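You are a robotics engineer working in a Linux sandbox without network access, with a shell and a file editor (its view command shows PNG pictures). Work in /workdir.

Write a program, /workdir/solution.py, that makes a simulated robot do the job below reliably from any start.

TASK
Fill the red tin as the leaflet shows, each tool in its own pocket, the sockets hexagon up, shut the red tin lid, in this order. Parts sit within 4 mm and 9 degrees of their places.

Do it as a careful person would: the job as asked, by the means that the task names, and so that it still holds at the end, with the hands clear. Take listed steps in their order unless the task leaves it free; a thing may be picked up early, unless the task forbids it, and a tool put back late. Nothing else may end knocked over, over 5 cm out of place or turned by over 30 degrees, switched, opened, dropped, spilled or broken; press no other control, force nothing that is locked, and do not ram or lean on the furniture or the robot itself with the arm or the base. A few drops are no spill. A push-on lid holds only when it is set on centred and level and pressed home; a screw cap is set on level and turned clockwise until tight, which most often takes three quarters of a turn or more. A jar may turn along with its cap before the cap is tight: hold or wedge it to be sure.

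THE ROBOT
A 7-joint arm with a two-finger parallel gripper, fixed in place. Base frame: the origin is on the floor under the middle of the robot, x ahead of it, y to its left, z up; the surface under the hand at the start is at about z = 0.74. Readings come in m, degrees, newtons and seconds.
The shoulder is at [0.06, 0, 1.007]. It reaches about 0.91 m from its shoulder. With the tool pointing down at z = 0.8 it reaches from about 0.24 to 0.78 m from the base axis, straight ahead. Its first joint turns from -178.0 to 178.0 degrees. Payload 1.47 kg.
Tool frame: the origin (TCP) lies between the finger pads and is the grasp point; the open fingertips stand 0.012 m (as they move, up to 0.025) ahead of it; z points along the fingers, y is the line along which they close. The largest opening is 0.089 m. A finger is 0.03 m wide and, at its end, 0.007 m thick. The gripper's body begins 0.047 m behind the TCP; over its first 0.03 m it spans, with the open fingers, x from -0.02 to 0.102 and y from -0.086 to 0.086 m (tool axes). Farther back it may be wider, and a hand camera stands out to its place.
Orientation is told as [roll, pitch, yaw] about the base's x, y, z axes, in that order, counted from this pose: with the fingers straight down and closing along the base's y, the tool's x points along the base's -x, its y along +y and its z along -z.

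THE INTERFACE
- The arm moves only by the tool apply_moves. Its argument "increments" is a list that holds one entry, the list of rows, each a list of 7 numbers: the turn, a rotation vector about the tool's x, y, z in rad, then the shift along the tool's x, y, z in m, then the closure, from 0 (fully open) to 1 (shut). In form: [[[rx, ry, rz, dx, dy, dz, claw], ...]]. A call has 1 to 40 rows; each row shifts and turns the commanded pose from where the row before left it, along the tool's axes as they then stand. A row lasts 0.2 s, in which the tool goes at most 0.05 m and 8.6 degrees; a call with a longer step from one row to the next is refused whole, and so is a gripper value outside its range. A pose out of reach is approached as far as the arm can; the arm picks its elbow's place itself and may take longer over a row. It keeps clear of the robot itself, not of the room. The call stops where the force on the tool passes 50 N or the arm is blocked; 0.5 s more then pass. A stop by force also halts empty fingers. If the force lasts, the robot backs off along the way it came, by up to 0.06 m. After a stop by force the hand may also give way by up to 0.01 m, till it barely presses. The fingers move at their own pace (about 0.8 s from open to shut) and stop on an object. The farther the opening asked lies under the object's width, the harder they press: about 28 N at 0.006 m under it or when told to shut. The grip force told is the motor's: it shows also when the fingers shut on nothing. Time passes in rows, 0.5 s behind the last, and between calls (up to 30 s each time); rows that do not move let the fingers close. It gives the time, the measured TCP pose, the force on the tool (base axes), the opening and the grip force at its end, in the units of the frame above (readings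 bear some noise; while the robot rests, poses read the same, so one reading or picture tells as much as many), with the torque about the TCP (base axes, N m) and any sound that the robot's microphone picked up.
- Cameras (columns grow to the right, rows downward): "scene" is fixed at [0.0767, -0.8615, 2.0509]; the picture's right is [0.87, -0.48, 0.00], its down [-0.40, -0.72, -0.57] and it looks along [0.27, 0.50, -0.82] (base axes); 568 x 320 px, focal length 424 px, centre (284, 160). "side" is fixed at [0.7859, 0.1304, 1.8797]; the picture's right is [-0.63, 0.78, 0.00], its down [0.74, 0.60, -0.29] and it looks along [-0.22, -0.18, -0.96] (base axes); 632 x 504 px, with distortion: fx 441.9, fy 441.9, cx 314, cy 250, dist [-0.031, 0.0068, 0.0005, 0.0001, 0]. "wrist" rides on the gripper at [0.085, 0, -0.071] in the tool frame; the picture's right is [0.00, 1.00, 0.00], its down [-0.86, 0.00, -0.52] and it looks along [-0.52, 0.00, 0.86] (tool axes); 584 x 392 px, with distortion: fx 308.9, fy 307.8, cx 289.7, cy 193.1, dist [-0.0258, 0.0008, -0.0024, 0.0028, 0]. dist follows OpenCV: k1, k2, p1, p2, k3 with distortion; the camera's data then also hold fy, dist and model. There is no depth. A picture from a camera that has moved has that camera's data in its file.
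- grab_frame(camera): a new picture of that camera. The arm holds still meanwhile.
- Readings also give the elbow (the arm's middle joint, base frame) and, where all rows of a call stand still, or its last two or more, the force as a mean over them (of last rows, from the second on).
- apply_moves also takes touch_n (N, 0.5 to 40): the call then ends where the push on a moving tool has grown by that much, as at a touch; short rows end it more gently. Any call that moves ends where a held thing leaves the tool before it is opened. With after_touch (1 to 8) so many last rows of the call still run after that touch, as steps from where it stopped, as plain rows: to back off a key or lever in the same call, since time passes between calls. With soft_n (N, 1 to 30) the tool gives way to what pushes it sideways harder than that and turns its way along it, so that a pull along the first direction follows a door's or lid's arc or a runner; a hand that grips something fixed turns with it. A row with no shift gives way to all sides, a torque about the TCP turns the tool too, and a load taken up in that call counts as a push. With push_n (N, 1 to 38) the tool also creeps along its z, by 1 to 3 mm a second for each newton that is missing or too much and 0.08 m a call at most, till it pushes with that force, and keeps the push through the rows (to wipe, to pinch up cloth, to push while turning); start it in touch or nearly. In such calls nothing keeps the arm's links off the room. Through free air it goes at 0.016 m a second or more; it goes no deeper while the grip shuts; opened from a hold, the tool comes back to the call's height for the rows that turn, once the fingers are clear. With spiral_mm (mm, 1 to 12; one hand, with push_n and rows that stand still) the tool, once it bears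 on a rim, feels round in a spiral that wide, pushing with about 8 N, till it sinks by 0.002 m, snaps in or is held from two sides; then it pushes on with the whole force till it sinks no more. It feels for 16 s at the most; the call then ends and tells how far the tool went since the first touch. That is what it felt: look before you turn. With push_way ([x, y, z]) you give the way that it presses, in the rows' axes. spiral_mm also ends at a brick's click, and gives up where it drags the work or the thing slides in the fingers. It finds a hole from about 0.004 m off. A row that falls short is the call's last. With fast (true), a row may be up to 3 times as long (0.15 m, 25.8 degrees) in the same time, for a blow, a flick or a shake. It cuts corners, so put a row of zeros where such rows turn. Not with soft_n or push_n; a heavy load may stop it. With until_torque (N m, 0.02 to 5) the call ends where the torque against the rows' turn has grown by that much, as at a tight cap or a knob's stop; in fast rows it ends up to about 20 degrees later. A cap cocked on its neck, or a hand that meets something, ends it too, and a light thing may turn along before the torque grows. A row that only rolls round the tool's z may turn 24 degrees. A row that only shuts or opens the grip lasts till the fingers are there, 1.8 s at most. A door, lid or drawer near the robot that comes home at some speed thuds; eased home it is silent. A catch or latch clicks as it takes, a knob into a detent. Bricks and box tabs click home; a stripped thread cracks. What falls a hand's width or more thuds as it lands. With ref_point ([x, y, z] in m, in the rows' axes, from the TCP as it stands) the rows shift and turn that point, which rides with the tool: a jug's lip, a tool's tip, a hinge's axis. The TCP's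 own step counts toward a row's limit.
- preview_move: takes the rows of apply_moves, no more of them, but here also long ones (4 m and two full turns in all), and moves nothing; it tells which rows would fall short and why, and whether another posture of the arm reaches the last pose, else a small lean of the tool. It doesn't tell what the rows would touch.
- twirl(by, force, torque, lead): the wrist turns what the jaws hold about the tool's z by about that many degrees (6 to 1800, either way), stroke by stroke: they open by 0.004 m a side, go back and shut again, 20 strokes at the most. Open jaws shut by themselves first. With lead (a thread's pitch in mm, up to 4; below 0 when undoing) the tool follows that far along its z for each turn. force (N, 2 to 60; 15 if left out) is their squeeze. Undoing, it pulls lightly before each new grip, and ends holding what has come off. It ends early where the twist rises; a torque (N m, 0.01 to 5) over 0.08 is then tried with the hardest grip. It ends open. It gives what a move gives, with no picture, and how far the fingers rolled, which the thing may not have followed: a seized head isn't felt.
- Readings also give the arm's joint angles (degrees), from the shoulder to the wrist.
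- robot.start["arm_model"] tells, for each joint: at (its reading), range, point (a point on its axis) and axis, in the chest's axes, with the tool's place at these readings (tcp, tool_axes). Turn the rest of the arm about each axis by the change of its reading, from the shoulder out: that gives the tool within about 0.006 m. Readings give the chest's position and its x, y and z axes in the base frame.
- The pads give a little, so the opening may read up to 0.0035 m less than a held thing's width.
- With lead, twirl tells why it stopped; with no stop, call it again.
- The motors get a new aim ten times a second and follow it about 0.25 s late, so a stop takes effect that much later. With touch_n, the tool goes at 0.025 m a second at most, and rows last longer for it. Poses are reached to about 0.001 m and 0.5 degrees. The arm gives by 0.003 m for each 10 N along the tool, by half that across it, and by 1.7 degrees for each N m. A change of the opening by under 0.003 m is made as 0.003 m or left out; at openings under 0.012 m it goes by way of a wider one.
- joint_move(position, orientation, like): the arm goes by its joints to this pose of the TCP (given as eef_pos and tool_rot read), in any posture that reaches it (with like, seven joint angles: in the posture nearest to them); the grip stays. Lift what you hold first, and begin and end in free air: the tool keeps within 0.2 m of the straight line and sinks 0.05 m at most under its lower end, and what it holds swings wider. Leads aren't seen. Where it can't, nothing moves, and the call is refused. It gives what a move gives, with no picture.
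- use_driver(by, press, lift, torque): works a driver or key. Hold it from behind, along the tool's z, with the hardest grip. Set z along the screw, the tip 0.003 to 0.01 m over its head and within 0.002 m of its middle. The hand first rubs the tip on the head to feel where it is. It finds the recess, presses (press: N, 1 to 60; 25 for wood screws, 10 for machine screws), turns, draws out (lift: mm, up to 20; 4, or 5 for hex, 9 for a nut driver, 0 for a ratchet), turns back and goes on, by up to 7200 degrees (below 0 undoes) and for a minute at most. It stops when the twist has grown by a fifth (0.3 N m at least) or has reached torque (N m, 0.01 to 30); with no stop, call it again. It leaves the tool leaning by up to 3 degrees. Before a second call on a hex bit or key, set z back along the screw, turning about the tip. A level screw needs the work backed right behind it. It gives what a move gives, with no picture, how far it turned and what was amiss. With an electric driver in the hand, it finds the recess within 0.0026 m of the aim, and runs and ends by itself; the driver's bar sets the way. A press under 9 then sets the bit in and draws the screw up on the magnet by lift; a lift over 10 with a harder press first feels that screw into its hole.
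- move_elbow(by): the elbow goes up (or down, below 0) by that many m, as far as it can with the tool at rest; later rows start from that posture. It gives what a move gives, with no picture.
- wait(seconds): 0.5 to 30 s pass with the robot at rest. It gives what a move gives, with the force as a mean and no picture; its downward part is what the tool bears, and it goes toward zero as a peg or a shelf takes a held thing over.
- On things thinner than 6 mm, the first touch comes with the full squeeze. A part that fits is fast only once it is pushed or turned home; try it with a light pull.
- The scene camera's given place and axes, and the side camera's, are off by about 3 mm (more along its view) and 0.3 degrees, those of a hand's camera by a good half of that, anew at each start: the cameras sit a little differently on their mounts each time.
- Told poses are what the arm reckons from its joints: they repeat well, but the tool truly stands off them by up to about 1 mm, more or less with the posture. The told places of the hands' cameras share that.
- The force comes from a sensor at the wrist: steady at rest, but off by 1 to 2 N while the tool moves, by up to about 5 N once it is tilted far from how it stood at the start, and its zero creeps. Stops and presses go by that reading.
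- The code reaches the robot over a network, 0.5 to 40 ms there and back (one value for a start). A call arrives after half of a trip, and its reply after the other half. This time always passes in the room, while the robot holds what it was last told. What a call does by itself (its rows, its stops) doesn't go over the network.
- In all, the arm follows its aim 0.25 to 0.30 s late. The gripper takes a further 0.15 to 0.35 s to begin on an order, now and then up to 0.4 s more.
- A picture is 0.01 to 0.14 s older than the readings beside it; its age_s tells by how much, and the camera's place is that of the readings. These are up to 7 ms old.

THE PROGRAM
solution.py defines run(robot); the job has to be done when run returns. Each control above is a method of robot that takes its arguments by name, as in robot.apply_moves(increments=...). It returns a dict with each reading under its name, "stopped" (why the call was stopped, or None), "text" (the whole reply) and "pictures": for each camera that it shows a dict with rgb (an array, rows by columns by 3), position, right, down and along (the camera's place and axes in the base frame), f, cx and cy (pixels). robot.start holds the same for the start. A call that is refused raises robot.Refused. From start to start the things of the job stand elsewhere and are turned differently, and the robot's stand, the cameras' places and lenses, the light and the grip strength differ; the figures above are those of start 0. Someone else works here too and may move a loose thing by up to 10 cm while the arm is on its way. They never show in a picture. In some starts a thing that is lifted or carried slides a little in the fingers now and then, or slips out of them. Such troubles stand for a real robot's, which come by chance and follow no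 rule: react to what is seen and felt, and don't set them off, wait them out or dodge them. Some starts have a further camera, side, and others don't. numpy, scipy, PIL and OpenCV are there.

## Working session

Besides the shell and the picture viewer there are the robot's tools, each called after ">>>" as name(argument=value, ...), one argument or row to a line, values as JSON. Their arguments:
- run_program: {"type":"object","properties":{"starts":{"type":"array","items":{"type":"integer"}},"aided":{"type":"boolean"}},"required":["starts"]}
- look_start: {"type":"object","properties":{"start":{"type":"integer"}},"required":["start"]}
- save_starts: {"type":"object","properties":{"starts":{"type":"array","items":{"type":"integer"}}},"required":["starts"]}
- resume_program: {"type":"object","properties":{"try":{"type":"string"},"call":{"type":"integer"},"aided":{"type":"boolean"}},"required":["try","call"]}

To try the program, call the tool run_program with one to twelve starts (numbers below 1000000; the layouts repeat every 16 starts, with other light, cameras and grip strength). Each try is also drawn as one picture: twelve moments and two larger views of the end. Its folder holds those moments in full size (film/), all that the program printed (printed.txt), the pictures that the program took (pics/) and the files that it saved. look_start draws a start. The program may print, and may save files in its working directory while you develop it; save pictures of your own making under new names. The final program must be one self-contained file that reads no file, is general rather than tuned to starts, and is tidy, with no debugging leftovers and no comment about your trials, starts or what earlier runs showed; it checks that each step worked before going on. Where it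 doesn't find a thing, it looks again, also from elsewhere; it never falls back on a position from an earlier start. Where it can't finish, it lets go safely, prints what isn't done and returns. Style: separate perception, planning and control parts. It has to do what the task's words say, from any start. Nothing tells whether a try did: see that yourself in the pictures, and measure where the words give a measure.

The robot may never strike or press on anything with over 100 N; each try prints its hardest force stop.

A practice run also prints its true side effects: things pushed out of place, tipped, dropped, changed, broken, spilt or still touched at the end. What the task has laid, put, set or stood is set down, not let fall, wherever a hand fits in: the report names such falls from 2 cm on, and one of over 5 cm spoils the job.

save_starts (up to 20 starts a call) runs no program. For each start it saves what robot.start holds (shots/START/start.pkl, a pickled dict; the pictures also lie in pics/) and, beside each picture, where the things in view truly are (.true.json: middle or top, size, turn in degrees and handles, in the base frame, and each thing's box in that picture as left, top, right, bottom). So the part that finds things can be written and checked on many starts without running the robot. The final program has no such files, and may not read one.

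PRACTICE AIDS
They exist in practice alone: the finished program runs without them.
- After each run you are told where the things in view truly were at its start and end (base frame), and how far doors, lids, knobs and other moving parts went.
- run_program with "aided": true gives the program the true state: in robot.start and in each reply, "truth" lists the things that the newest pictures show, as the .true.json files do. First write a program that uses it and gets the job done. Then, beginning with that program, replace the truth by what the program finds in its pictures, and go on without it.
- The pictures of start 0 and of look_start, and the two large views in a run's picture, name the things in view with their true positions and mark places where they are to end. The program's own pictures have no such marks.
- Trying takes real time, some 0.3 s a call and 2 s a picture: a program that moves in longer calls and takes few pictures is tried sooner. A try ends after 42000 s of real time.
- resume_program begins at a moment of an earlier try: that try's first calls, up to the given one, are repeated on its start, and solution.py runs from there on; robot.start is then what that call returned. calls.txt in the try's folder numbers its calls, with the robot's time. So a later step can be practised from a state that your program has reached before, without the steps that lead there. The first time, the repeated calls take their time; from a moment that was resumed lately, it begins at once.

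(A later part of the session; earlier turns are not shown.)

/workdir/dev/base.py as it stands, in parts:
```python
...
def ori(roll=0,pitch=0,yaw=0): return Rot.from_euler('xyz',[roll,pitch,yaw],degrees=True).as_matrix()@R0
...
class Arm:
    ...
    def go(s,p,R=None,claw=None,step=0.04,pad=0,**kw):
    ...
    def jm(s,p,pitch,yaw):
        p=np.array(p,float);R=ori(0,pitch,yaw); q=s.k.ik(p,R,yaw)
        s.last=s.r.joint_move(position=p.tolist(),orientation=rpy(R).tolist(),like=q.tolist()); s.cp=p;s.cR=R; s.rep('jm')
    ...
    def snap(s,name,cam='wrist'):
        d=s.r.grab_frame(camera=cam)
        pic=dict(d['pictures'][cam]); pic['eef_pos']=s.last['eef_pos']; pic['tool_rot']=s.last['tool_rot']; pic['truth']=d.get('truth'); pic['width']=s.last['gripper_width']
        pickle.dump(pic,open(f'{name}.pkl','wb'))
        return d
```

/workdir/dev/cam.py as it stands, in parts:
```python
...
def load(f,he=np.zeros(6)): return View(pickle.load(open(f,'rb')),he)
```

```bash
cd /workdir; python3 -c "
import pickle,glob,numpy as np
for f in sorted(glob.glob('runs/003_start0/*.pkl')):
    p=pickle.load(open(f,'rb')); print(f[-7:],p['eef_pos'],p['tool_rot'],np.round(p['position'],3))
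"; ls runs/002_start0 runs/004_start0 runs/005_start0; cat dev/mont.py; python3 -c "
import json;d=json.load(open('shots/8/pics/000_side.true.json')) if __import__('os').path.exists('shots/8/pics/000_side.true.json') else json.load(open('shots/8/pics/000_scene.true.json'));print(type(d));print(str(d)[:1500])"; ls shots/8/pics; head -c 2500 view/truth.txt
```

```text
c00.pkl [0.5281, -0.232, 0.9463] [0.2, 29.9, 179.9] [ 0.567 -0.232  1.051]
c01.pkl [0.5267, -0.232, 0.8854] [0.2, 29.9, 179.9] [ 0.566 -0.232  0.99 ]
c02.pkl [0.5264, -0.3099, 0.8555] [0.2, 29.9, 179.9] [ 0.566 -0.31   0.96 ]
c03.pkl [0.5264, -0.1494, 0.8553] [0.1, 30.0, -179.9] [ 0.565 -0.15   0.96 ]
c04.pkl [0.5555, -0.2579, 0.9458] [0.1, 10.1, 120.1] [ 0.592 -0.32   1.031]
c05.pkl [0.5403, -0.3186, 0.8699] [0.1, 0.2, 90.2] [ 0.54  -0.404  0.942]
c06.pkl [0.5403, -0.1784, 0.8701] [-0.1, 0.0, 90.2] [ 0.54  -0.265  0.941]
c07.pkl [0.5009, -0.255, 0.9121] [0.0, -0.2, 29.8] [ 0.426 -0.297  0.983]
c08.pkl [0.5571, -0.2215, 0.9177] [0.2, 25.0, 29.9] [ 0.516 -0.245  1.018]
c09.pkl [0.5275, -0.2247, 0.9676] [0.2, 25.1, 150.0] [ 0.569 -0.248  1.069]
c10.pkl [0.5554, -0.2052, 0.9455] [0.1, 10.0, -120.1] [ 0.592 -0.143  1.031]
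c11.pkl [0.5406, -0.2812, 0.8694] [0.0, 0.1, -89.8] [ 0.54  -0.195  0.941]
c12.pkl [0.5398, -0.1405, 0.8688] [0.0, 0.1, -89.9] [ 0.54  -0.055  0.94 ]
c13.pkl [0.5112, -0.1973, 0.912] [0.0, -0.3, -50.0] [ 0.456 -0.131  0.983]
0.7.pkl [0.5019, -0.2303, 1.0] [-0.1, -0.1, -179.9] [ 0.588 -0.231  1.072]
0.9.pkl [0.5019, -0.2303, 1.0] [-0.1, -0.1, -179.9] [ 0.588 -0.231  1.072]
1.0.pkl [0.5019, -0.2303, 1.0] [-0.1, -0.1, -179.9] [ 0.588 -0.231  1.072]
/s0.pkl [0.5011, -0.2298, 1.0002] [-0.1, -0.1, -179.9] [0.786 0.13  1.88 ]
/s1.pkl [0.5571, -0.2215, 0.9177] [0.2, 25.0, 29.9] [0.786 0.13  1.88 ]
/s2.pkl [0.5112, -0.1973, 0.912] [0.0, -0.3, -50.0] [0.786 0.13  1.88 ]
/s3.pkl [0.5112, -0.1973, 0.912] [0.0, -0.3, -50.0] [ 0.077 -0.862  2.051]
/s4.pkl [0.5351, -0.0647, 1.1506] [-0.1, -27.8, -160.0] [0.786 0.13  1.88 ]
/s5.pkl [0.5351, -0.0647, 1.1506] [-0.1, -27.8, -160.0] [ 0.077 -0.862  2.051]
runs/002_start0:
b0.pkl
b1.pkl
b2.pkl
calls.txt
film
film.png
l0.pkl
l1.pkl
l2.pkl
l3.pkl
l4.pkl
l5.pkl
l6.pkl
pics
printed.txt
solution.py
t0.pkl
t1.pkl
t2.pkl
t3.pkl
t4.pkl

runs/004_start0:
bo_0.pkl
bo_1.pkl
bo_2.pkl
bo_3.pkl
bw_0.pkl
bw_1.pkl
bw_2.pkl
bw_3.pkl
calls.txt
film
film.png
pics
printed.txt
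s10_0.pkl
s10_1.pkl
s10_2.pkl
s10_3.pkl
s12_0.pkl
s12_1.pkl
s12_2.pkl
s12_3.pkl
s14_0.pkl
s14_1.pkl
s14_2.pkl
s14_3.pkl
s17_0.pkl
s17_1.pkl
s17_2.pkl
s17_3.pkl
s19_0.pkl
s19_1.pkl
s19_2.pkl
s19_3.pkl
solution.py

runs/005_start0:
big_0.pkl
big_1.pkl
big_2.pkl
big_3.pkl
big_4.pkl
calls.txt
film
film.png
lid0.pkl
lid1.pkl
lid104.pkl
lid120.pkl
lid64.pkl
lid72.pkl
lid80.pkl
lid88.pkl
lidx.pkl
lidy.pkl
long_0.pkl
long_1.pkl
long_2.pkl
long_3.pkl
long_4.pkl
pics
printed.txt
sh0.pkl
sh1.pkl
small_0.pkl
small_1.pkl
small_2.pkl
small_3.pkl
small_4.pkl
solution.py
import sys,pickle,cv2,numpy as np
# usage: mont.py out scale cols rot files...
out,sc,cols,rot=sys.argv[1],float(sys.argv[2]),int(sys.argv[3]),int(sys.argv[4])
ims=[]
for f in sys.argv[5:]:
    im=pickle.load(open(f,'rb'))['rgb'][...,::-1] if f.endswith('pkl') else cv2.imread(f)
    if rot: im=im[::-1,::-1]
    im=cv2.resize(np.ascontiguousarray(im),None,fx=sc,fy=sc,interpolation=cv2.INTER_CUBIC)
    cv2.putText(im,f.split('/')[-1],(5,18),0,0.6,(0,255,255),2)
    ims.append(im)
h=max(i.shape[0] for i in ims);w=max(i.shape[1] for i in ims)
ims=[cv2.copyMakeBorder(i,0,h-i.shape[0],0,w-i.shape[1],0) for i in ims]
while len(ims)%cols: ims.append(ims[0]*0)
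cv2.imwrite(out,np.vstack([np.hstack(ims[i:i+cols]) for i in range(0,len(ims),cols)]))
<class 'dict'>
{'time_s': 0.0, 'things': [{'name': 'twenty-two millimetre chrome socket', 'centre': [0.653, 0.114, 0.767], 'size': [0.03, 0.03, 0.03], 'yaw': -158.0, 'tilt': 0, 'foot_top_z': [0.752, 0.782], 'box': [204, 188, 218, 204]}, {'name': 'nineteen millimetre chrome socket', 'centre': [0.421, -0.292, 0.755], 'size': [0.026, 0.026, 0.03], 'yaw': 82.0, 'tilt': 0, 'foot_top_z': [0.74, 0.77], 'box': [315, 340, 327, 353]}, {'name': 'seventeen millimetre chrome socket', 'centre': [0.408, -0.117, 0.755], 'size': [0.024, 0.024, 0.03], 'yaw': 29.0, 'tilt': 0, 'foot_top_z': [0.74, 0.77], 'box': [245, 314, 256, 327]}, {'name': 'fifteen millimetre chrome socket', 'centre': [0.619, -0.023, 0.767], 'size': [0.022, 0.022, 0.03], 'yaw': -90.0, 'tilt': 0, 'foot_top_z': [0.752, 0.782], 'box': [249, 222, 259, 235]}, {'name': 'fourteen millimetre chrome socket', 'centre': [0.491, 0.153, 0.755], 'size': [0.02, 0.02, 0.03], 'yaw': 25.0, 'tilt': 0, 'foot_top_z': [0.74, 0.77]}, {'name': 'thirteen millimetre chrome socket', 'centre': [0.443, -0.227, 0.755], 'size': [0.019, 0.019, 0.03], 'yaw': -55.0, 'tilt': 0, 'foot_top_z': [0.74, 0.77], 'box': [295, 322, 303, 332]}, {'name': 'twelve millimetre chrome socket', 'centre': [0.734, 0.004, 0.767], 'size': [0.018, 0.018, 0.03], 'yaw': 149.0, 'tilt': 0, 'foot_top_z': [0.752, 0.782], 'box': [261, 181, 268, 192]}, {'name': 'eleven millimetre chrome socket', 'centre': [0.58, -0.049, 0.767], 'size': [0.017, 0.017, 0.03], 'yaw': -176.0, 'tilt': 0, 'foot_top_z': [0.752,
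000_scene.json
000_scene.png
000_scene.true.json
000_side.json
000_side.png
000_side.true.json
000_wrist.json
000_wrist.png
000_wrist.true.json
== 0 [0.4488, -0.1127, 1.1209] [0.0, -0.1, 0.0] [('scene', (320, 568, 3), 424.4), ('wrist', (392, 584, 3), 308.9), ('side', (504, 632, 3), 441.9)] [-41.8, -14.6, 21.5, 105.7, 5.3, 87.9, 158.9] [-0.0001, 0.0, 1.007]
    twenty-two [0.747, 0.106, 0.767] [0.03, 0.03, 0.03] -126.0 0 [0.752, 0.782]
    nineteen [0.411, -0.107, 0.755] [0.026, 0.026, 0.03] -107.0 0 [0.74, 0.77]
    seventeen [0.51, -0.003, 0.767] [0.024, 0.024, 0.03] -30.0 0 [0.752, 0.782]
    fifteen [0.628, -0.056, 0.767] [0.022, 0.022, 0.03] 8.0 0 [0.752, 0.782]
    fourteen [0.452, 0.172, 0.755] [0.02, 0.02, 0.03] -54.0 0 [0.74, 0.77]
    thirteen [0.519, 0.152, 0.749] [0.019, 0.019, 0.03] -180.0 90 [0.736, 0.762]
    twelve [0.659, 0.023, 0.767] [0.018, 0.018, 0.03] -32.0 0 [0.752, 0.782]
    eleven [0.726, -0.052, 0.767] [0.017, 0.017, 0.03] -166.0 0 [0.752, 0.782]
    ten [0.474, 0.043, 0.767] [0.016, 0.016, 0.03] -7.0 0 [0.752, 0.782]
    red cross bit [0.692, -0.017, 0.769] [0.006, 0.007, 0.03] -90.0 0 [0.754, 0.784]
    yellow hex bit [0.692, 0.103, 0.769] [0.006, 0.007, 0.03] -90.0 0 [0.754, 0.784]
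    green star bit [0.692, 0.013, 0.769] [0.006, 0.007, 0.03] -90.0 0 [0.754, 0.784]
    blue flat bit [0.692, -0.047, 0.769] [0.006, 0.007, 0.03] -90.0 0 [0.754, 0.784]
    orange square bit [0.692, 0.043, 0.769] [0.006, 0.007, 0.03] -90.0 0 [0.754, 0.784]
    white triangle bit [0.692, 0.073, 0.769] [0.006, 0.007, 0.03] -90.0 0 [0.754, 0.784]
    large knurled ratchet [0.581, -0.432, 0.771] [0.185, 0.032, 0.028] 0.0 0 [0.757, 0.785]
== 1 [0.4137, 0.0712, 1.0981] [0.0, 0.0, 0.0] [('scene', (320, 568, 3), 383.9), ('wrist', (392, 584, 3), 308.9), ('side', (504, 632, 3), 483.3)] [84.2, -42.3, -48.0, 115.4, -30.1, 95.1, -138.2] [0.0, 0.0, 1.007]
    twenty-two [0.633, 0.149, 0.767] [0.03, 0.03, 0.03] 73.0 0 [0.752, 0.782]
    nineteen [0.421, 0.204, 0.755] [0.026, 0.026, 0.03] -83.0 0 [0.74, 0.77]
    seventeen [0.421, 0.091, 0.755] [0.024, 0.024, 0.03] -4.0 0 [0.74, 0.77]
    fifteen [0.724, 0.073, 0.767] [0.022, 0.022, 0.03] 16.0 0 [0.752, 0.782]
    fourteen [0.487, 0.253, 0.75] [0.02, 0.02, 0.03] 179.0 90 [0.738, 0.762]
    thirteen [0.559, 0.135, 0.767] [0.019, 0.019, 0.03] -90.0 0 [0.752, 0.782]
    twelve [0.592, 0.207, 0.767] [0.018, 0.018, 0.03] -18.0 0 [0.752, 0.782]
    eleven [0.596, 0.059, 0.767] [0.017, 0.017, 0.03] -138.0 0 [0.752, 0.782]
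    ten [0.487, 0.157, 0.767] [0.016, 0.016, 0.03] -166.0 0 [0.752, 0.782]
    red cross bit [0.692, 0.083, 0.769] [0.006, 0.007, 0.03] -90.0 0
```

```bash
cd /workdir; python3 - <<'E'
import json,glob
for s in range(16):
    T={}
    for f in glob.glob(f'shots/{s}/pics/*.true.json'):
        for t in json.load(open(f))['things']: T[t['name']]=t
    odd=[(n.split()[0],t['centre'],t['yaw'],t['tilt']) for n,t in T.items() if 'socket' in n and t['tilt']!=0]
    lo=[(n.split()[0]+n.split()[-1][:3],t['centre'],t['yaw'],t['tilt']) for n,t in T.items() if 'ratchet' in n or 'extension' in n]
    print(s,len(T),odd,lo,[ (t['centre'],t.get('yaw')) for n,t in T.items() if n=='red tin'])
E
tail -c 3500 runs/005_start0/printed.txt | cut -c1-400 | tail -5; python3 -c "
import pickle;p=pickle.load(open('/workdir/runs/003_start0/c00.pkl','rb'));print([k for k in p]);print([t for t in p['truth'] if 'tin' in t['name']])"
```

```text
0 16 [('thirteen', [0.519, 0.152, 0.749], -180.0, 90)] [('largerat', [0.581, -0.432, 0.771], 0.0, 0)] []
1 16 [('fourteen', [0.487, 0.253, 0.75], 179.0, 90)] [('largerat', [0.581, -0.332, 0.771], 0.0, 0)] []
2 16 [('twelve', [0.621, 0.307, 0.749], 1.0, 90)] [('largerat', [0.631, -0.282, 0.771], 0.0, 0)] []
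3 16 [('nineteen', [0.42, -0.037, 0.753], 95.0, 90)] [('largerat', [0.581, -0.382, 0.771], 0.0, 0)] []
4 16 [('nineteen', [0.575, 0.209, 0.753], 179.0, 90)] [('largerat', [0.631, -0.382, 0.771], 0.0, 0), ('smallrat', [0.619, -0.434, 0.772], 0.0, 0), ('longext', [0.432, -0.432, 0.747], 116.0, 1)] []
5 16 [('twelve', [0.673, 0.258, 0.749], -1.0, 90)] [('largerat', [0.581, -0.332, 0.771], 0.0, 0), ('smallrat', [0.569, -0.384, 0.772], 0.0, 0)] []
6 16 [] [('largerat', [0.581, -0.232, 0.771], 0.0, 0)] []
7 16 [] [('largerat', [0.581, -0.282, 0.771], 0.0, 0)] []
8 16 [] [('largerat', [0.607, -0.412, 0.766], -2.0, 0)] []
9 16 [] [('largerat', [0.581, -0.332, 0.771], 0.0, 0)] []
10 16 [] [('largerat', [0.631, -0.332, 0.771], 0.0, 0), ('smallrat', [0.619, -0.384, 0.772], 0.0, 0), ('longext', [0.617, -0.427, 0.765], 0.0, 0), ('shortext', [0.597, -0.538, 0.747], -22.0, 4)] []
11 16 [('thirteen', [0.598, 0.26, 0.749], 177.0, 90)] [('largerat', [0.631, -0.332, 0.771], 0.0, 0)] []
12 16 [('nineteen', [0.439, 0.141, 0.759], 144.0, 25)] [('largerat', [0.58, -0.282, 0.771], 0.0, 0), ('smallrat', [0.569, -0.334, 0.772], 0.0, 0), ('longext', [0.567, -0.377, 0.765], 0.0, 0)] []
13 16 [('twelve', [0.756, 0.258, 0.749], 179.0, 90)] [('largerat', [0.581, -0.332, 0.771], 0.0, 0)] []
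14 16 [] [('largerat', [0.581, -0.382, 0.771], 0.0, 0), ('smallrat', [0.569, -0.434, 0.772], 0.0, 0), ('longext', [0.567, -0.477, 0.765], 0.0, 1)] []
15 16 [] [('largerat', [0.581, -0.282, 0.771], 0.0, 0), ('smallrat', [0.569, -0.334, 0.772], 0.0, 0), ('longext', [0.567, -0.377, 0.765], 0.0, 0), ('shortext', [0.476, -0.48, 0.747], 89.0, 4)] []
TRUTH []
go err [-0.5 -0.4 -1.5] [-0.1 -0.1  0.1] p [0.6432, -0.2787, 1.0076] None F [-0.4, -0.8, 0.3] w 0.0 22.7 t 118.8 q [-34, 21, 7, 89, 6, 53, -32] {'stops so far': '3, the hardest at 55 N'}
TRUTH []
go err [-0.9 -1.  -2.6] [-0.1 -0.1  0.1] p [0.5491, -0.233, 0.9974] None F [-1.2, -0.6, 0.3] w 0.0853 0.1 t 119.9 q [-37, -2, 8, 122, 19, 39, -42] {'stops so far': '3, the hardest at 55 N'}
TRUTH []
['position', 'right', 'down', 'along', 'f', 'cx', 'cy', 'fy', 'dist', 'model', 'age_s', 'rgb', 'eef_pos', 'tool_rot', 'truth', 'width']
[]
```

```bash
cd /workdir; cat dev/base.py > solution.py; cat >> solution.py <<'E'
def run(robot):
    a=Arm(robot); a.v=False
    T={t['name']:t for t in robot.start['truth']}
    c=np.array(T['red cross bit']['centre'])-[0.137,0.215,0]; c[2]=0
    def campose(cam,pitch,yaw):
        R=ori(0,pitch,yaw); return np.array(cam)-R@[0.085,0,-0.071],R
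    p,R=campose(c+[0,0,1.10],20,180)
    a.jm(p,20,180)
    k=0
    for cam,pitch,yaw in [((0,0,1.05),30,180),((0.01,0,0.98),30,180),((0,-0.06,1.03),10,130),((-0.015,-0.14,0.945),0,90),((-0.015,-0.02,0.945),0,90),((0,0,1.05),20,150),((0,0.06,1.03),10,230),((-0.015,0.04,0.945),0,270),((-0.015,0.16,0.945),0,270),((0,0.0,1.05),20,200)]:
        a.go(*campose(c+cam,pitch,yaw),pad=2); a.snap(f'c{k:02d}'); k+=1
    k=0
    for u,vs in ((0.12,(0.42,0.24,0.06,-0.12,-0.30)),(-0.07,(-0.36,-0.18,0.0,0.18,0.36,0.5))):
        for v in vs:
            cam=c+[u,v,1.05]; az=np.degrees(np.arctan2(cam[1],cam[0]-0.06))
            r=a.go(*campose(cam,28 if u>0 else 20,180+az),pad=2); a.snap(f's{k:02d}'); k+=1
            if abs(a.p-a.cp).max()>0.003 or 'out of reach' in r['text']: print('short',k,r['text'][:200])
    print(a.last['joint angles'])
E

```

```text
(no output)
```

>>> run_program(
  starts=[16,17,18,19,20,21,22,23],
  aided=true,
)

```text
start 16: the program ran to its end; ended at 51 s after 43 calls; force stops 0; side effects: none; picture: runs/008_start16/film.png
truly, at the start (base frame, m): twenty-two millimetre chrome socket middle [0.747, 0.106, 0.767], turned -126.0 degrees; nineteen millimetre chrome socket middle [0.411, -0.107, 0.755], turned -107.0 degrees; seventeen millimetre chrome socket middle [0.51, -0.003, 0.767], turned -30.0 degrees; fifteen millimetre chrome socket middle [0.628, -0.056, 0.767], turned 8.0 degrees; fourteen millimetre chrome socket middle [0.452, 0.172, 0.755], turned -54.0 degrees; thirteen millimetre chrome socket middle [0.519, 0.152, 0.749], turned -180.0 degrees; twelve millimetre chrome socket middle [0.659, 0.023, 0.767], turned -32.0 degrees; eleven millimetre chrome socket middle [0.726, -0.052, 0.767], turned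 -166.0 degrees; ten millimetre chrome socket middle [0.474, 0.043, 0.767], turned -7.0 degrees; red cross bit middle [0.692, -0.017, 0.769], turned -90.0 degrees; yellow hex bit middle [0.692, 0.103, 0.769], turned -90.0 degrees; green star bit middle [0.692, 0.013, 0.769], turned -90.0 degrees; blue flat bit middle [0.692, -0.047, 0.769], turned -90.0 degrees; orange square bit middle [0.692, 0.043, 0.769], turned -90.0 degrees; white triangle bit middle [0.692, 0.073, 0.769], turned -90.0 degrees; large knurled ratchet middle [0.58, -0.432, 0.771], turned 0.0 degrees
truly, at the end (base frame, m): twenty-two millimetre chrome socket middle [0.747, 0.106, 0.767], turned -126.0 degrees; nineteen millimetre chrome socket middle [0.411, -0.107, 0.755], turned -107.0 degrees; seventeen millimetre chrome socket middle [0.51, -0.003, 0.767], turned -30.0 degrees; fifteen millimetre chrome socket middle [0.628, -0.056, 0.767], turned 8.0 degrees; fourteen millimetre chrome socket middle [0.452, 0.172, 0.755], turned -54.0 degrees; thirteen millimetre chrome socket middle [0.519, 0.152, 0.749], turned -180.0 degrees; twelve millimetre chrome socket middle [0.659, 0.023, 0.767], turned -32.0 degrees; eleven millimetre chrome socket middle [0.726, -0.052, 0.767], turned -166.0 degrees; ten millimetre chrome socket middle [0.474, 0.043, 0.767], turned -7.0 degrees; yellow hex bit middle [0.692, 0.103, 0.769], turned -90.0 degrees; white triangle bit middle [0.692, 0.073, 0.769], turned -90.0 degrees; large knurled ratchet middle [0.58, -0.432, 0.771], turned 0.0 degrees; small knurled ratchet middle [0.569, -0.484, 0.772], turned 0.0 degrees; long chrome extension middle [0.426, -0.467, 0.747], turned -89.0 degrees; short chrome extension middle [0.495, -0.6, 0.756], turned 54.0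 degrees; red tin lid middle [0.703, -0.232, 0.822], turned to 130.0 degrees (shut 0.0, open 130.0)
truly, parts that move: red tin lid turns from 0 (shut) to 130 (open) degrees: 130 at the start, 130 to 130 on the way, 130 at the end
[20.2, -16.2, 12.0, 142.5, 5.8, 33.5, -4.2]

start 17: the program ran to its end; ended at 48 s after 43 calls; force stops 0; side effects: none; picture: runs/008_start17/film.png
truly, at the start (base frame, m): twenty-two millimetre chrome socket middle [0.633, 0.149, 0.767], turned 73.0 degrees; nineteen millimetre chrome socket middle [0.421, 0.204, 0.755], turned -83.0 degrees; seventeen millimetre chrome socket middle [0.421, 0.091, 0.755], turned -4.0 degrees; fifteen millimetre chrome socket middle [0.724, 0.073, 0.767], turned 16.0 degrees; fourteen millimetre chrome socket middle [0.487, 0.252, 0.75], turned 179.0 degrees; thirteen millimetre chrome socket middle [0.559, 0.135, 0.767], turned -90.0 degrees; twelve millimetre chrome socket middle [0.592, 0.207, 0.767], turned -19.0 degrees; eleven millimetre chrome socket middle [0.596, 0.059, 0.767], turned -139.0 degrees; ten millimetre chrome socket middle [0.487, 0.157, 0.767], turned -166.0 degrees; red cross bit middle [0.692, 0.083, 0.769], turned -90.0 degrees; yellow hex bit middle [0.692, 0.203, 0.769], turned -90.0 degrees; green star bit middle [0.692, 0.113, 0.769], turned -90.0 degrees; blue flat bit middle [0.692, 0.053, 0.769], turned -90.0 degrees; orange square bit middle [0.692, 0.143, 0.769], turned -90.0 degrees; white triangle bit middle [0.692, 0.173, 0.769], turned -90.0 degrees; large knurled ratchet middle [0.58, -0.332, 0.771], turned 0.0 degrees
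truly, at the end (base frame, m): twenty-two millimetre chrome socket middle [0.633, 0.149, 0.767], turned 73.0 degrees; nineteen millimetre chrome socket middle [0.421, 0.204, 0.755], turned -83.0 degrees; seventeen millimetre chrome socket middle [0.421, 0.091, 0.755], turned -4.0 degrees; fifteen millimetre chrome socket middle [0.724, 0.073, 0.767], turned 16.0 degrees; fourteen millimetre chrome socket middle [0.487, 0.252, 0.75], turned 179.0 degrees; thirteen millimetre chrome socket middle [0.559, 0.135, 0.767], turned -90.0 degrees; twelve millimetre chrome socket middle [0.592, 0.207, 0.767], turned -19.0 degrees; eleven millimetre chrome socket middle [0.596, 0.059, 0.767], turned -139.0 degrees; ten millimetre chrome socket middle [0.487, 0.157, 0.767], turned -166.0 degrees; yellow hex bit middle [0.692, 0.203, 0.769], turned -90.0 degrees; white triangle bit middle [0.692, 0.173, 0.769], turned -90.0 degrees; large knurled ratchet middle [0.58, -0.332, 0.771], turned 0.0 degrees; small knurled ratchet middle [0.569, -0.384, 0.772], turned 0.0 degrees; long chrome extension middle [0.42, -0.278, 0.747], turned 71.0 degrees; short chrome extension middle [0.503, -0.524, 0.753], turned -76.0 degrees; red tin lid middle [0.703, -0.132, 0.822], turned to 130.0 degrees (shut 0.0, open 130.0)
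truly, parts that move: red tin lid turns from 0 (shut) to 130 (open) degrees: 130 at the start, 130 to 130 on the way, 130 at the end
[30.2, -4.5, 10.6, 131.2, 1.4, 33.1, -0.9]

start 18: the program ran to its end; ended at 49 s after 43 calls; force stops 0; side effects: none; picture: runs/008_start18/film.png
truly, at the start (base frame, m): twenty-two millimetre chrome socket middle [0.631, 0.206, 0.767], turned -59.0 degrees; nineteen millimetre chrome socket middle [0.525, 0.125, 0.767], turned -113.0 degrees; seventeen millimetre chrome socket middle [0.591, 0.13, 0.767], turned 104.0 degrees; fifteen millimetre chrome socket middle [0.648, 0.114, 0.767], turned -88.0 degrees; fourteen millimetre chrome socket middle [0.531, 0.224, 0.767], turned -4.0 degrees; thirteen millimetre chrome socket middle [0.473, 0.092, 0.755], turned -111.0 degrees; twelve millimetre chrome socket middle [0.621, 0.307, 0.749], turned 1.0 degrees; eleven millimetre chrome socket middle [0.704, 0.097, 0.767], turned -13.0 degrees; ten millimetre chrome socket middle [0.492, 0.314, 0.755], turned -153.0 degrees; red cross bit middle [0.742, 0.133, 0.769], turned -90.0 degrees; yellow hex bit middle [0.742, 0.253, 0.769], turned -90.0 degrees; green star bit middle [0.742, 0.163, 0.769], turned -90.0 degrees; blue flat bit middle [0.742, 0.103, 0.769], turned -90.0 degrees; orange square bit middle [0.742, 0.193, 0.769], turned -90.0 degrees; white triangle bit middle [0.742, 0.223, 0.769], turned -90.0 degrees; large knurled ratchet middle [0.631, -0.282, 0.771], turned 0.0 degrees
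truly, at the end (base frame, m): twenty-two millimetre chrome socket middle [0.631, 0.206, 0.767], turned -59.0 degrees; nineteen millimetre chrome socket middle [0.525, 0.125, 0.767], turned -113.0 degrees; seventeen millimetre chrome socket middle [0.591, 0.13, 0.767], turned 104.0 degrees; fifteen millimetre chrome socket middle [0.648, 0.114, 0.767], turned -88.0 degrees; fourteen millimetre chrome socket middle [0.531, 0.224, 0.767], turned -4.0 degrees; thirteen millimetre chrome socket middle [0.473, 0.092, 0.755], turned -111.0 degrees; twelve millimetre chrome socket middle [0.621, 0.307, 0.749], turned 1.0 degrees; eleven millimetre chrome socket middle [0.704, 0.097, 0.767], turned -13.0 degrees; ten millimetre chrome socket middle [0.492, 0.314, 0.755], turned -153.0 degrees; yellow hex bit middle [0.742, 0.253, 0.769], turned -90.0 degrees; large knurled ratchet middle [0.631, -0.282, 0.771], turned 0.0 degrees; small knurled ratchet middle [0.619, -0.334, 0.772], turned 0.0 degrees; long chrome extension middle [0.617, -0.377, 0.765], turned 0.0 degrees; short chrome extension middle [0.57, -0.491, 0.747], turned -38.0 degrees; red tin lid middle [0.753, -0.082, 0.822], turned to 130.0 degrees (shut 0.0, open 130.0)
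truly, parts that move: red tin lid turns from 0 (shut) to 130 (open) degrees: 130 at the start, 130 to 130 on the way, 130 at the end
[36.6, 8.4, 5.0, 115.8, -1.0, 36.0, 0.8]

start 19: the program ran to its end; ended at 48 s after 43 calls; force stops 0; side effects: none; picture: runs/008_start19/film.png
truly, at the start (base frame, m): twenty-two millimetre chrome socket middle [0.747, 0.088, 0.767], turned -70.0 degrees; nineteen millimetre chrome socket middle [0.42, -0.037, 0.753], turned 95.0 degrees; seventeen millimetre chrome socket middle [0.421, 0.078, 0.755], turned 146.0 degrees; fifteen millimetre chrome socket middle [0.638, 0.03, 0.767], turned 134.0 degrees; fourteen millimetre chrome socket middle [0.508, 0.096, 0.767], turned 11.0 degrees; thirteen millimetre chrome socket middle [0.524, -0.003, 0.767], turned -128.0 degrees; twelve millimetre chrome socket middle [0.751, 0.188, 0.755], turned 66.0 degrees; eleven millimetre chrome socket middle [0.659, -0.018, 0.767], turned 33.0 degrees; ten millimetre chrome socket middle [0.482, 0.21, 0.755], turned -173.0 degrees; red cross bit middle [0.692, 0.033, 0.769], turned -90.0 degrees; yellow hex bit middle [0.692, 0.153, 0.769], turned -90.0 degrees; green star bit middle [0.692, 0.063, 0.769], turned -90.0 degrees; blue flat bit middle [0.692, 0.003, 0.769], turned -90.0 degrees; orange square bit middle [0.692, 0.093, 0.769], turned -90.0 degrees; white triangle bit middle [0.692, 0.123, 0.769], turned -90.0 degrees; large knurled ratchet middle [0.581, -0.382, 0.771], turned 0.0 degrees
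truly, at the end (base frame, m): twenty-two millimetre chrome socket middle [0.747, 0.088, 0.767], turned -70.0 degrees; nineteen millimetre chrome socket middle [0.42, -0.037, 0.753], turned 95.0 degrees; seventeen millimetre chrome socket middle [0.421, 0.078, 0.755], turned 146.0 degrees; fifteen millimetre chrome socket middle [0.638, 0.03, 0.767], turned 134.0 degrees; fourteen millimetre chrome socket middle [0.508, 0.096, 0.767], turned 11.0 degrees; thirteen millimetre chrome socket middle [0.524, -0.003, 0.767], turned -128.0 degrees; twelve millimetre chrome socket middle [0.751, 0.188, 0.755], turned 66.0 degrees; eleven millimetre chrome socket middle [0.659, -0.018, 0.767], turned 33.0 degrees; ten millimetre chrome socket middle [0.482, 0.21, 0.755], turned -173.0 degrees; yellow hex bit middle [0.692, 0.153, 0.769], turned -90.0 degrees; large knurled ratchet middle [0.581, -0.382, 0.771], turned 0.0 degrees; small knurled ratchet middle [0.569, -0.434, 0.772], turned 0.0 degrees; long chrome extension middle [0.567, -0.477, 0.765], turned 0.0 degrees; short chrome extension middle [0.54, -0.553, 0.755], turned 77.0 degrees; red tin lid middle [0.703, -0.182, 0.822], turned to 130.0 degrees (shut 0.0, open 130.0)
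truly, parts that move: red tin lid turns from 0 (shut) to 130 (open) degrees: 130 at the start, 130 to 130 on the way, 130 at the end
[26.7, -10.7, 10.0, 137.6, 3.4, 32.7, -2.7]

start 20: the program ran to its end; ended at 49 s after 43 calls; force stops 0; side effects: none; picture: runs/008_start20/film.png
truly, at the start (base frame, m): twenty-two millimetre chrome socket middle [0.782, 0.086, 0.767], turned -90.0 degrees; nineteen millimetre chrome socket middle [0.575, 0.209, 0.753], turned 179.0 degrees; seventeen millimetre chrome socket middle [0.493, 0.058, 0.755], turned 153.0 degrees; fifteen millimetre chrome socket middle [0.776, -0.011, 0.767], turned -169.0 degrees; fourteen millimetre chrome socket middle [0.499, 0.226, 0.755], turned 171.0 degrees; thirteen millimetre chrome socket middle [0.475, 0.144, 0.755], turned -125.0 degrees; twelve millimetre chrome socket middle [0.659, 0.048, 0.767], turned 79.0 degrees; eleven millimetre chrome socket middle [0.616, -0.004, 0.767], turned -103.0 degrees; ten millimetre chrome socket middle [0.509, 0.123, 0.767], turned 6.0 degrees; red cross bit middle [0.742, 0.033, 0.769], turned -90.0 degrees; yellow hex bit middle [0.742, 0.153, 0.769], turned -90.0 degrees; green star bit middle [0.742, 0.063, 0.769], turned -90.0 degrees; blue flat bit middle [0.742, 0.003, 0.769], turned -90.0 degrees; orange square bit middle [0.742, 0.093, 0.769], turned -90.0 degrees; white triangle bit middle [0.742, 0.123, 0.769], turned -90.0 degrees; large knurled ratchet middle [0.631, -0.382, 0.771], turned 0.0 degrees
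truly, at the end (base frame, m): twenty-two millimetre chrome socket middle [0.782, 0.086, 0.767], turned -90.0 degrees; nineteen millimetre chrome socket middle [0.575, 0.209, 0.753], turned 179.0 degrees; seventeen millimetre chrome socket middle [0.493, 0.058, 0.755], turned 153.0 degrees; fifteen millimetre chrome socket middle [0.776, -0.011, 0.767], turned -169.0 degrees; fourteen millimetre chrome socket middle [0.499, 0.226, 0.755], turned 171.0 degrees; thirteen millimetre chrome socket middle [0.475, 0.144, 0.755], turned -125.0 degrees; twelve millimetre chrome socket middle [0.659, 0.048, 0.767], turned 79.0 degrees; eleven millimetre chrome socket middle [0.616, -0.004, 0.767], turned -103.0 degrees; ten millimetre chrome socket middle [0.509, 0.123, 0.767], turned 6.0 degrees; yellow hex bit middle [0.742, 0.153, 0.769], turned -90.0 degrees; green star bit middle [0.742, 0.063, 0.769], turned -90.0 degrees; white triangle bit middle [0.742, 0.123, 0.769], turned -90.0 degrees; large knurled ratchet middle [0.631, -0.382, 0.771], turned 0.0 degrees; small knurled ratchet middle [0.619, -0.434, 0.772], turned 0.0 degrees; long chrome extension middle [0.432, -0.432, 0.747], turned 116.0 degrees; short chrome extension middle [0.534, -0.576, 0.747], turned 21.0 degrees
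[26.5, -2.8, 7.2, 129.3, 1.1, 33.2, -0.6]

start 21: the program ran to its end; ended at 48 s after 43 calls; force stops 0; side effects: none; picture: runs/008_start21/film.png
truly, at the start (base frame, m): twenty-two millimetre chrome socket middle [0.747, 0.115, 0.767], turned -102.0 degrees; nineteen millimetre chrome socket middle [0.428, 0.092, 0.755], turned 122.0 degrees; seventeen millimetre chrome socket middle [0.408, 0.036, 0.755], turned 173.0 degrees; fifteen millimetre chrome socket middle [0.637, 0.051, 0.767], turned 34.0 degrees; fourteen millimetre chrome socket middle [0.427, 0.176, 0.755], turned 33.0 degrees; thirteen millimetre chrome socket middle [0.531, 0.123, 0.767], turned -173.0 degrees; twelve millimetre chrome socket middle [0.673, 0.258, 0.749], turned -1.0 degrees; eleven millimetre chrome socket middle [0.59, 0.036, 0.767], turned 178.0 degrees; ten millimetre chrome socket middle [0.499, 0.135, 0.767], turned -90.0 degrees; red cross bit middle [0.692, 0.083, 0.769], turned -90.0 degrees; yellow hex bit middle [0.692, 0.203, 0.769], turned -90.0 degrees; green star bit middle [0.692, 0.113, 0.769], turned -90.0 degrees; blue flat bit middle [0.692, 0.053, 0.769], turned -90.0 degrees; orange square bit middle [0.692, 0.143, 0.769], turned -90.0 degrees; white triangle bit middle [0.692, 0.173, 0.769], turned -90.0 degrees; large knurled ratchet middle [0.581, -0.332, 0.771], turned 0.0 degrees
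truly, at the end (base frame, m): twenty-two millimetre chrome socket middle [0.747, 0.115, 0.767], turned -102.0 degrees; nineteen millimetre chrome socket middle [0.428, 0.092, 0.755], turned 122.0 degrees; seventeen millimetre chrome socket middle [0.408, 0.036, 0.755], turned 173.0 degrees; fifteen millimetre chrome socket middle [0.637, 0.051, 0.767], turned 34.0 degrees; fourteen millimetre chrome socket middle [0.427, 0.176, 0.755], turned 33.0 degrees; thirteen millimetre chrome socket middle [0.531, 0.123, 0.767], turned -173.0 degrees; twelve millimetre chrome socket middle [0.673, 0.258, 0.749], turned -1.0 degrees; eleven millimetre chrome socket middle [0.59, 0.036, 0.767], turned 178.0 degrees; ten millimetre chrome socket middle [0.499, 0.135, 0.767], turned -90.0 degrees; yellow hex bit middle [0.692, 0.203, 0.769], turned -90.0 degrees; white triangle bit middle [0.692, 0.173, 0.769], turned -90.0 degrees; large knurled ratchet middle [0.581, -0.332, 0.771], turned 0.0 degrees; small knurled ratchet middle [0.569, -0.384, 0.772], turned 0.0 degrees; long chrome extension middle [0.567, -0.427, 0.765], turned 0.0 degrees; short chrome extension middle [0.556, -0.551, 0.747], turned -142.0 degrees; red tin lid middle [0.703, -0.132, 0.822], turned to 130.0 degrees (shut 0.0, open 130.0)
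truly, parts that move: red tin lid turns from 0 (shut) to 130 (open) degrees: 130 at the start, 130 to 130 on the way, 130 at the end
[29.8, -4.4, 11.0, 130.9, 1.7, 33.4, -1.2]

start 22: the program ran to its end; ended at 48 s after 43 calls; force stops 0; side effects: none; picture: runs/008_start22/film.png
truly, at the start (base frame, m): twenty-two millimetre chrome socket middle [0.748, 0.286, 0.767], turned 51.0 degrees; nineteen millimetre chrome socket middle [0.533, 0.232, 0.767], turned -72.0 degrees; seventeen millimetre chrome socket middle [0.42, 0.168, 0.755], turned -32.0 degrees; fifteen millimetre chrome socket middle [0.594, 0.168, 0.767], turned -82.0 degrees; fourteen millimetre chrome socket middle [0.471, 0.301, 0.767], turned 33.0 degrees; thirteen millimetre chrome socket middle [0.52, 0.344, 0.755], turned -50.0 degrees; twelve millimetre chrome socket middle [0.658, 0.201, 0.767], turned 88.0 degrees; eleven millimetre chrome socket middle [0.731, 0.182, 0.767], turned 117.0 degrees; ten millimetre chrome socket middle [0.434, 0.258, 0.755], turned 83.0 degrees; red cross bit middle [0.692, 0.183, 0.769], turned -90.0 degrees; yellow hex bit middle [0.692, 0.303, 0.769], turned -90.0 degrees; green star bit middle [0.692, 0.213, 0.769], turned -90.0 degrees; blue flat bit middle [0.692, 0.153, 0.769], turned -90.0 degrees; orange square bit middle [0.692, 0.243, 0.769], turned -90.0 degrees; white triangle bit middle [0.692, 0.273, 0.769], turned -90.0 degrees; large knurled ratchet middle [0.58, -0.232, 0.771], turned 0.0 degrees
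truly, at the end (base frame, m): twenty-two millimetre chrome socket middle [0.748, 0.286, 0.767], turned 51.0 degrees; nineteen millimetre chrome socket middle [0.533, 0.232, 0.767], turned -72.0 degrees; seventeen millimetre chrome socket middle [0.42, 0.168, 0.755], turned -32.0 degrees; fifteen millimetre chrome socket middle [0.594, 0.168, 0.767], turned -82.0 degrees; fourteen millimetre chrome socket middle [0.471, 0.301, 0.767], turned 33.0 degrees; thirteen millimetre chrome socket middle [0.52, 0.344, 0.755], turned -50.0 degrees; twelve millimetre chrome socket middle [0.658, 0.201, 0.767], turned 88.0 degrees; eleven millimetre chrome socket middle [0.731, 0.182, 0.767], turned 117.0 degrees; ten millimetre chrome socket middle [0.434, 0.258, 0.755], turned 83.0 degrees; yellow hex bit middle [0.692, 0.303, 0.769], turned -90.0 degrees; white triangle bit middle [0.692, 0.273, 0.769], turned -90.0 degrees; large knurled ratchet middle [0.58, -0.232, 0.771], turned 0.0 degrees; small knurled ratchet middle [0.569, -0.284, 0.772], turned 0.0 degrees; long chrome extension middle [0.567, -0.327, 0.765], turned 0.0 degrees; short chrome extension middle [0.403, -0.336, 0.747], turned -107.0 degrees; red tin lid middle [0.703, -0.032, 0.822], turned to 130.0 degrees (shut 0.0, open 130.0)
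truly, parts that move: red tin lid turns from 0 (shut) to 130 (open) degrees: 130 at the start, 130 to 130 on the way, 130 at the end
[35.0, 8.6, 13.3, 115.9, -3.3, 35.9, 2.5]

start 23: the program ran to its end; ended at 48 s after 43 calls; force stops 0; side effects: none; picture: runs/008_start23/film.png
truly, at the start (base frame, m): twenty-two millimetre chrome socket middle [0.612, 0.208, 0.767], turned -54.0 degrees; nineteen millimetre chrome socket middle [0.538, 0.21, 0.767], turned 92.0 degrees; seventeen millimetre chrome socket middle [0.552, 0.266, 0.767], turned 83.0 degrees; fifteen millimetre chrome socket middle [0.749, 0.083, 0.767], turned 15.0 degrees; fourteen millimetre chrome socket middle [0.446, 0.283, 0.755], turned -30.0 degrees; thirteen millimetre chrome socket middle [0.434, -0.031, 0.755], turned 144.0 degrees; twelve millimetre chrome socket middle [0.75, 0.173, 0.767], turned 23.0 degrees; eleven millimetre chrome socket middle [0.583, 0.096, 0.767], turned -32.0 degrees; ten millimetre chrome socket middle [0.484, 0.3, 0.755], turned -120.0 degrees; red cross bit middle [0.692, 0.133, 0.769], turned -90.0 degrees; yellow hex bit middle [0.692, 0.253, 0.769], turned -90.0 degrees; green star bit middle [0.692, 0.163, 0.769], turned -90.0 degrees; blue flat bit middle [0.692, 0.103, 0.769], turned -90.0 degrees; orange square bit middle [0.692, 0.193, 0.769], turned -90.0 degrees; white triangle bit middle [0.692, 0.223, 0.769], turned -90.0 degrees; large knurled ratchet middle [0.581, -0.282, 0.771], turned 0.0 degrees
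truly, at the end (base frame, m): twenty-two millimetre chrome socket middle [0.612, 0.208, 0.767], turned -54.0 degrees; nineteen millimetre chrome socket middle [0.538, 0.21, 0.767], turned 92.0 degrees; seventeen millimetre chrome socket middle [0.552, 0.266, 0.767], turned 83.0 degrees; fifteen millimetre chrome socket middle [0.749, 0.083, 0.767], turned 15.0 degrees; fourteen millimetre chrome socket middle [0.446, 0.283, 0.755], turned -30.0 degrees; thirteen millimetre chrome socket middle [0.434, -0.031, 0.755], turned 144.0 degrees; twelve millimetre chrome socket middle [0.75, 0.173, 0.767], turned 23.0 degrees; eleven millimetre chrome socket middle [0.583, 0.096, 0.767], turned -32.0 degrees; ten millimetre chrome socket middle [0.484, 0.3, 0.755], turned -120.0 degrees; yellow hex bit middle [0.692, 0.253, 0.769], turned -90.0 degrees; white triangle bit middle [0.692, 0.223, 0.769], turned -90.0 degrees; large knurled ratchet middle [0.581, -0.282, 0.771], turned 0.0 degrees; small knurled ratchet middle [0.569, -0.334, 0.772], turned 0.0 degrees; long chrome extension middle [0.567, -0.377, 0.765], turned 0.0 degrees; short chrome extension middle [0.524, -0.458, 0.754], turned 136.0 degrees; red tin lid middle [0.703, -0.082, 0.822], turned to 130.0 degrees (shut 0.0, open 130.0)
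truly, parts that move: red tin lid turns from 0 (shut) to 130 (open) degrees: 130 at the start, 130 to 130 on the way, 130 at the end
[33.4, 1.7, 11.4, 124.1, -0.9, 34.3, 1.0]
```

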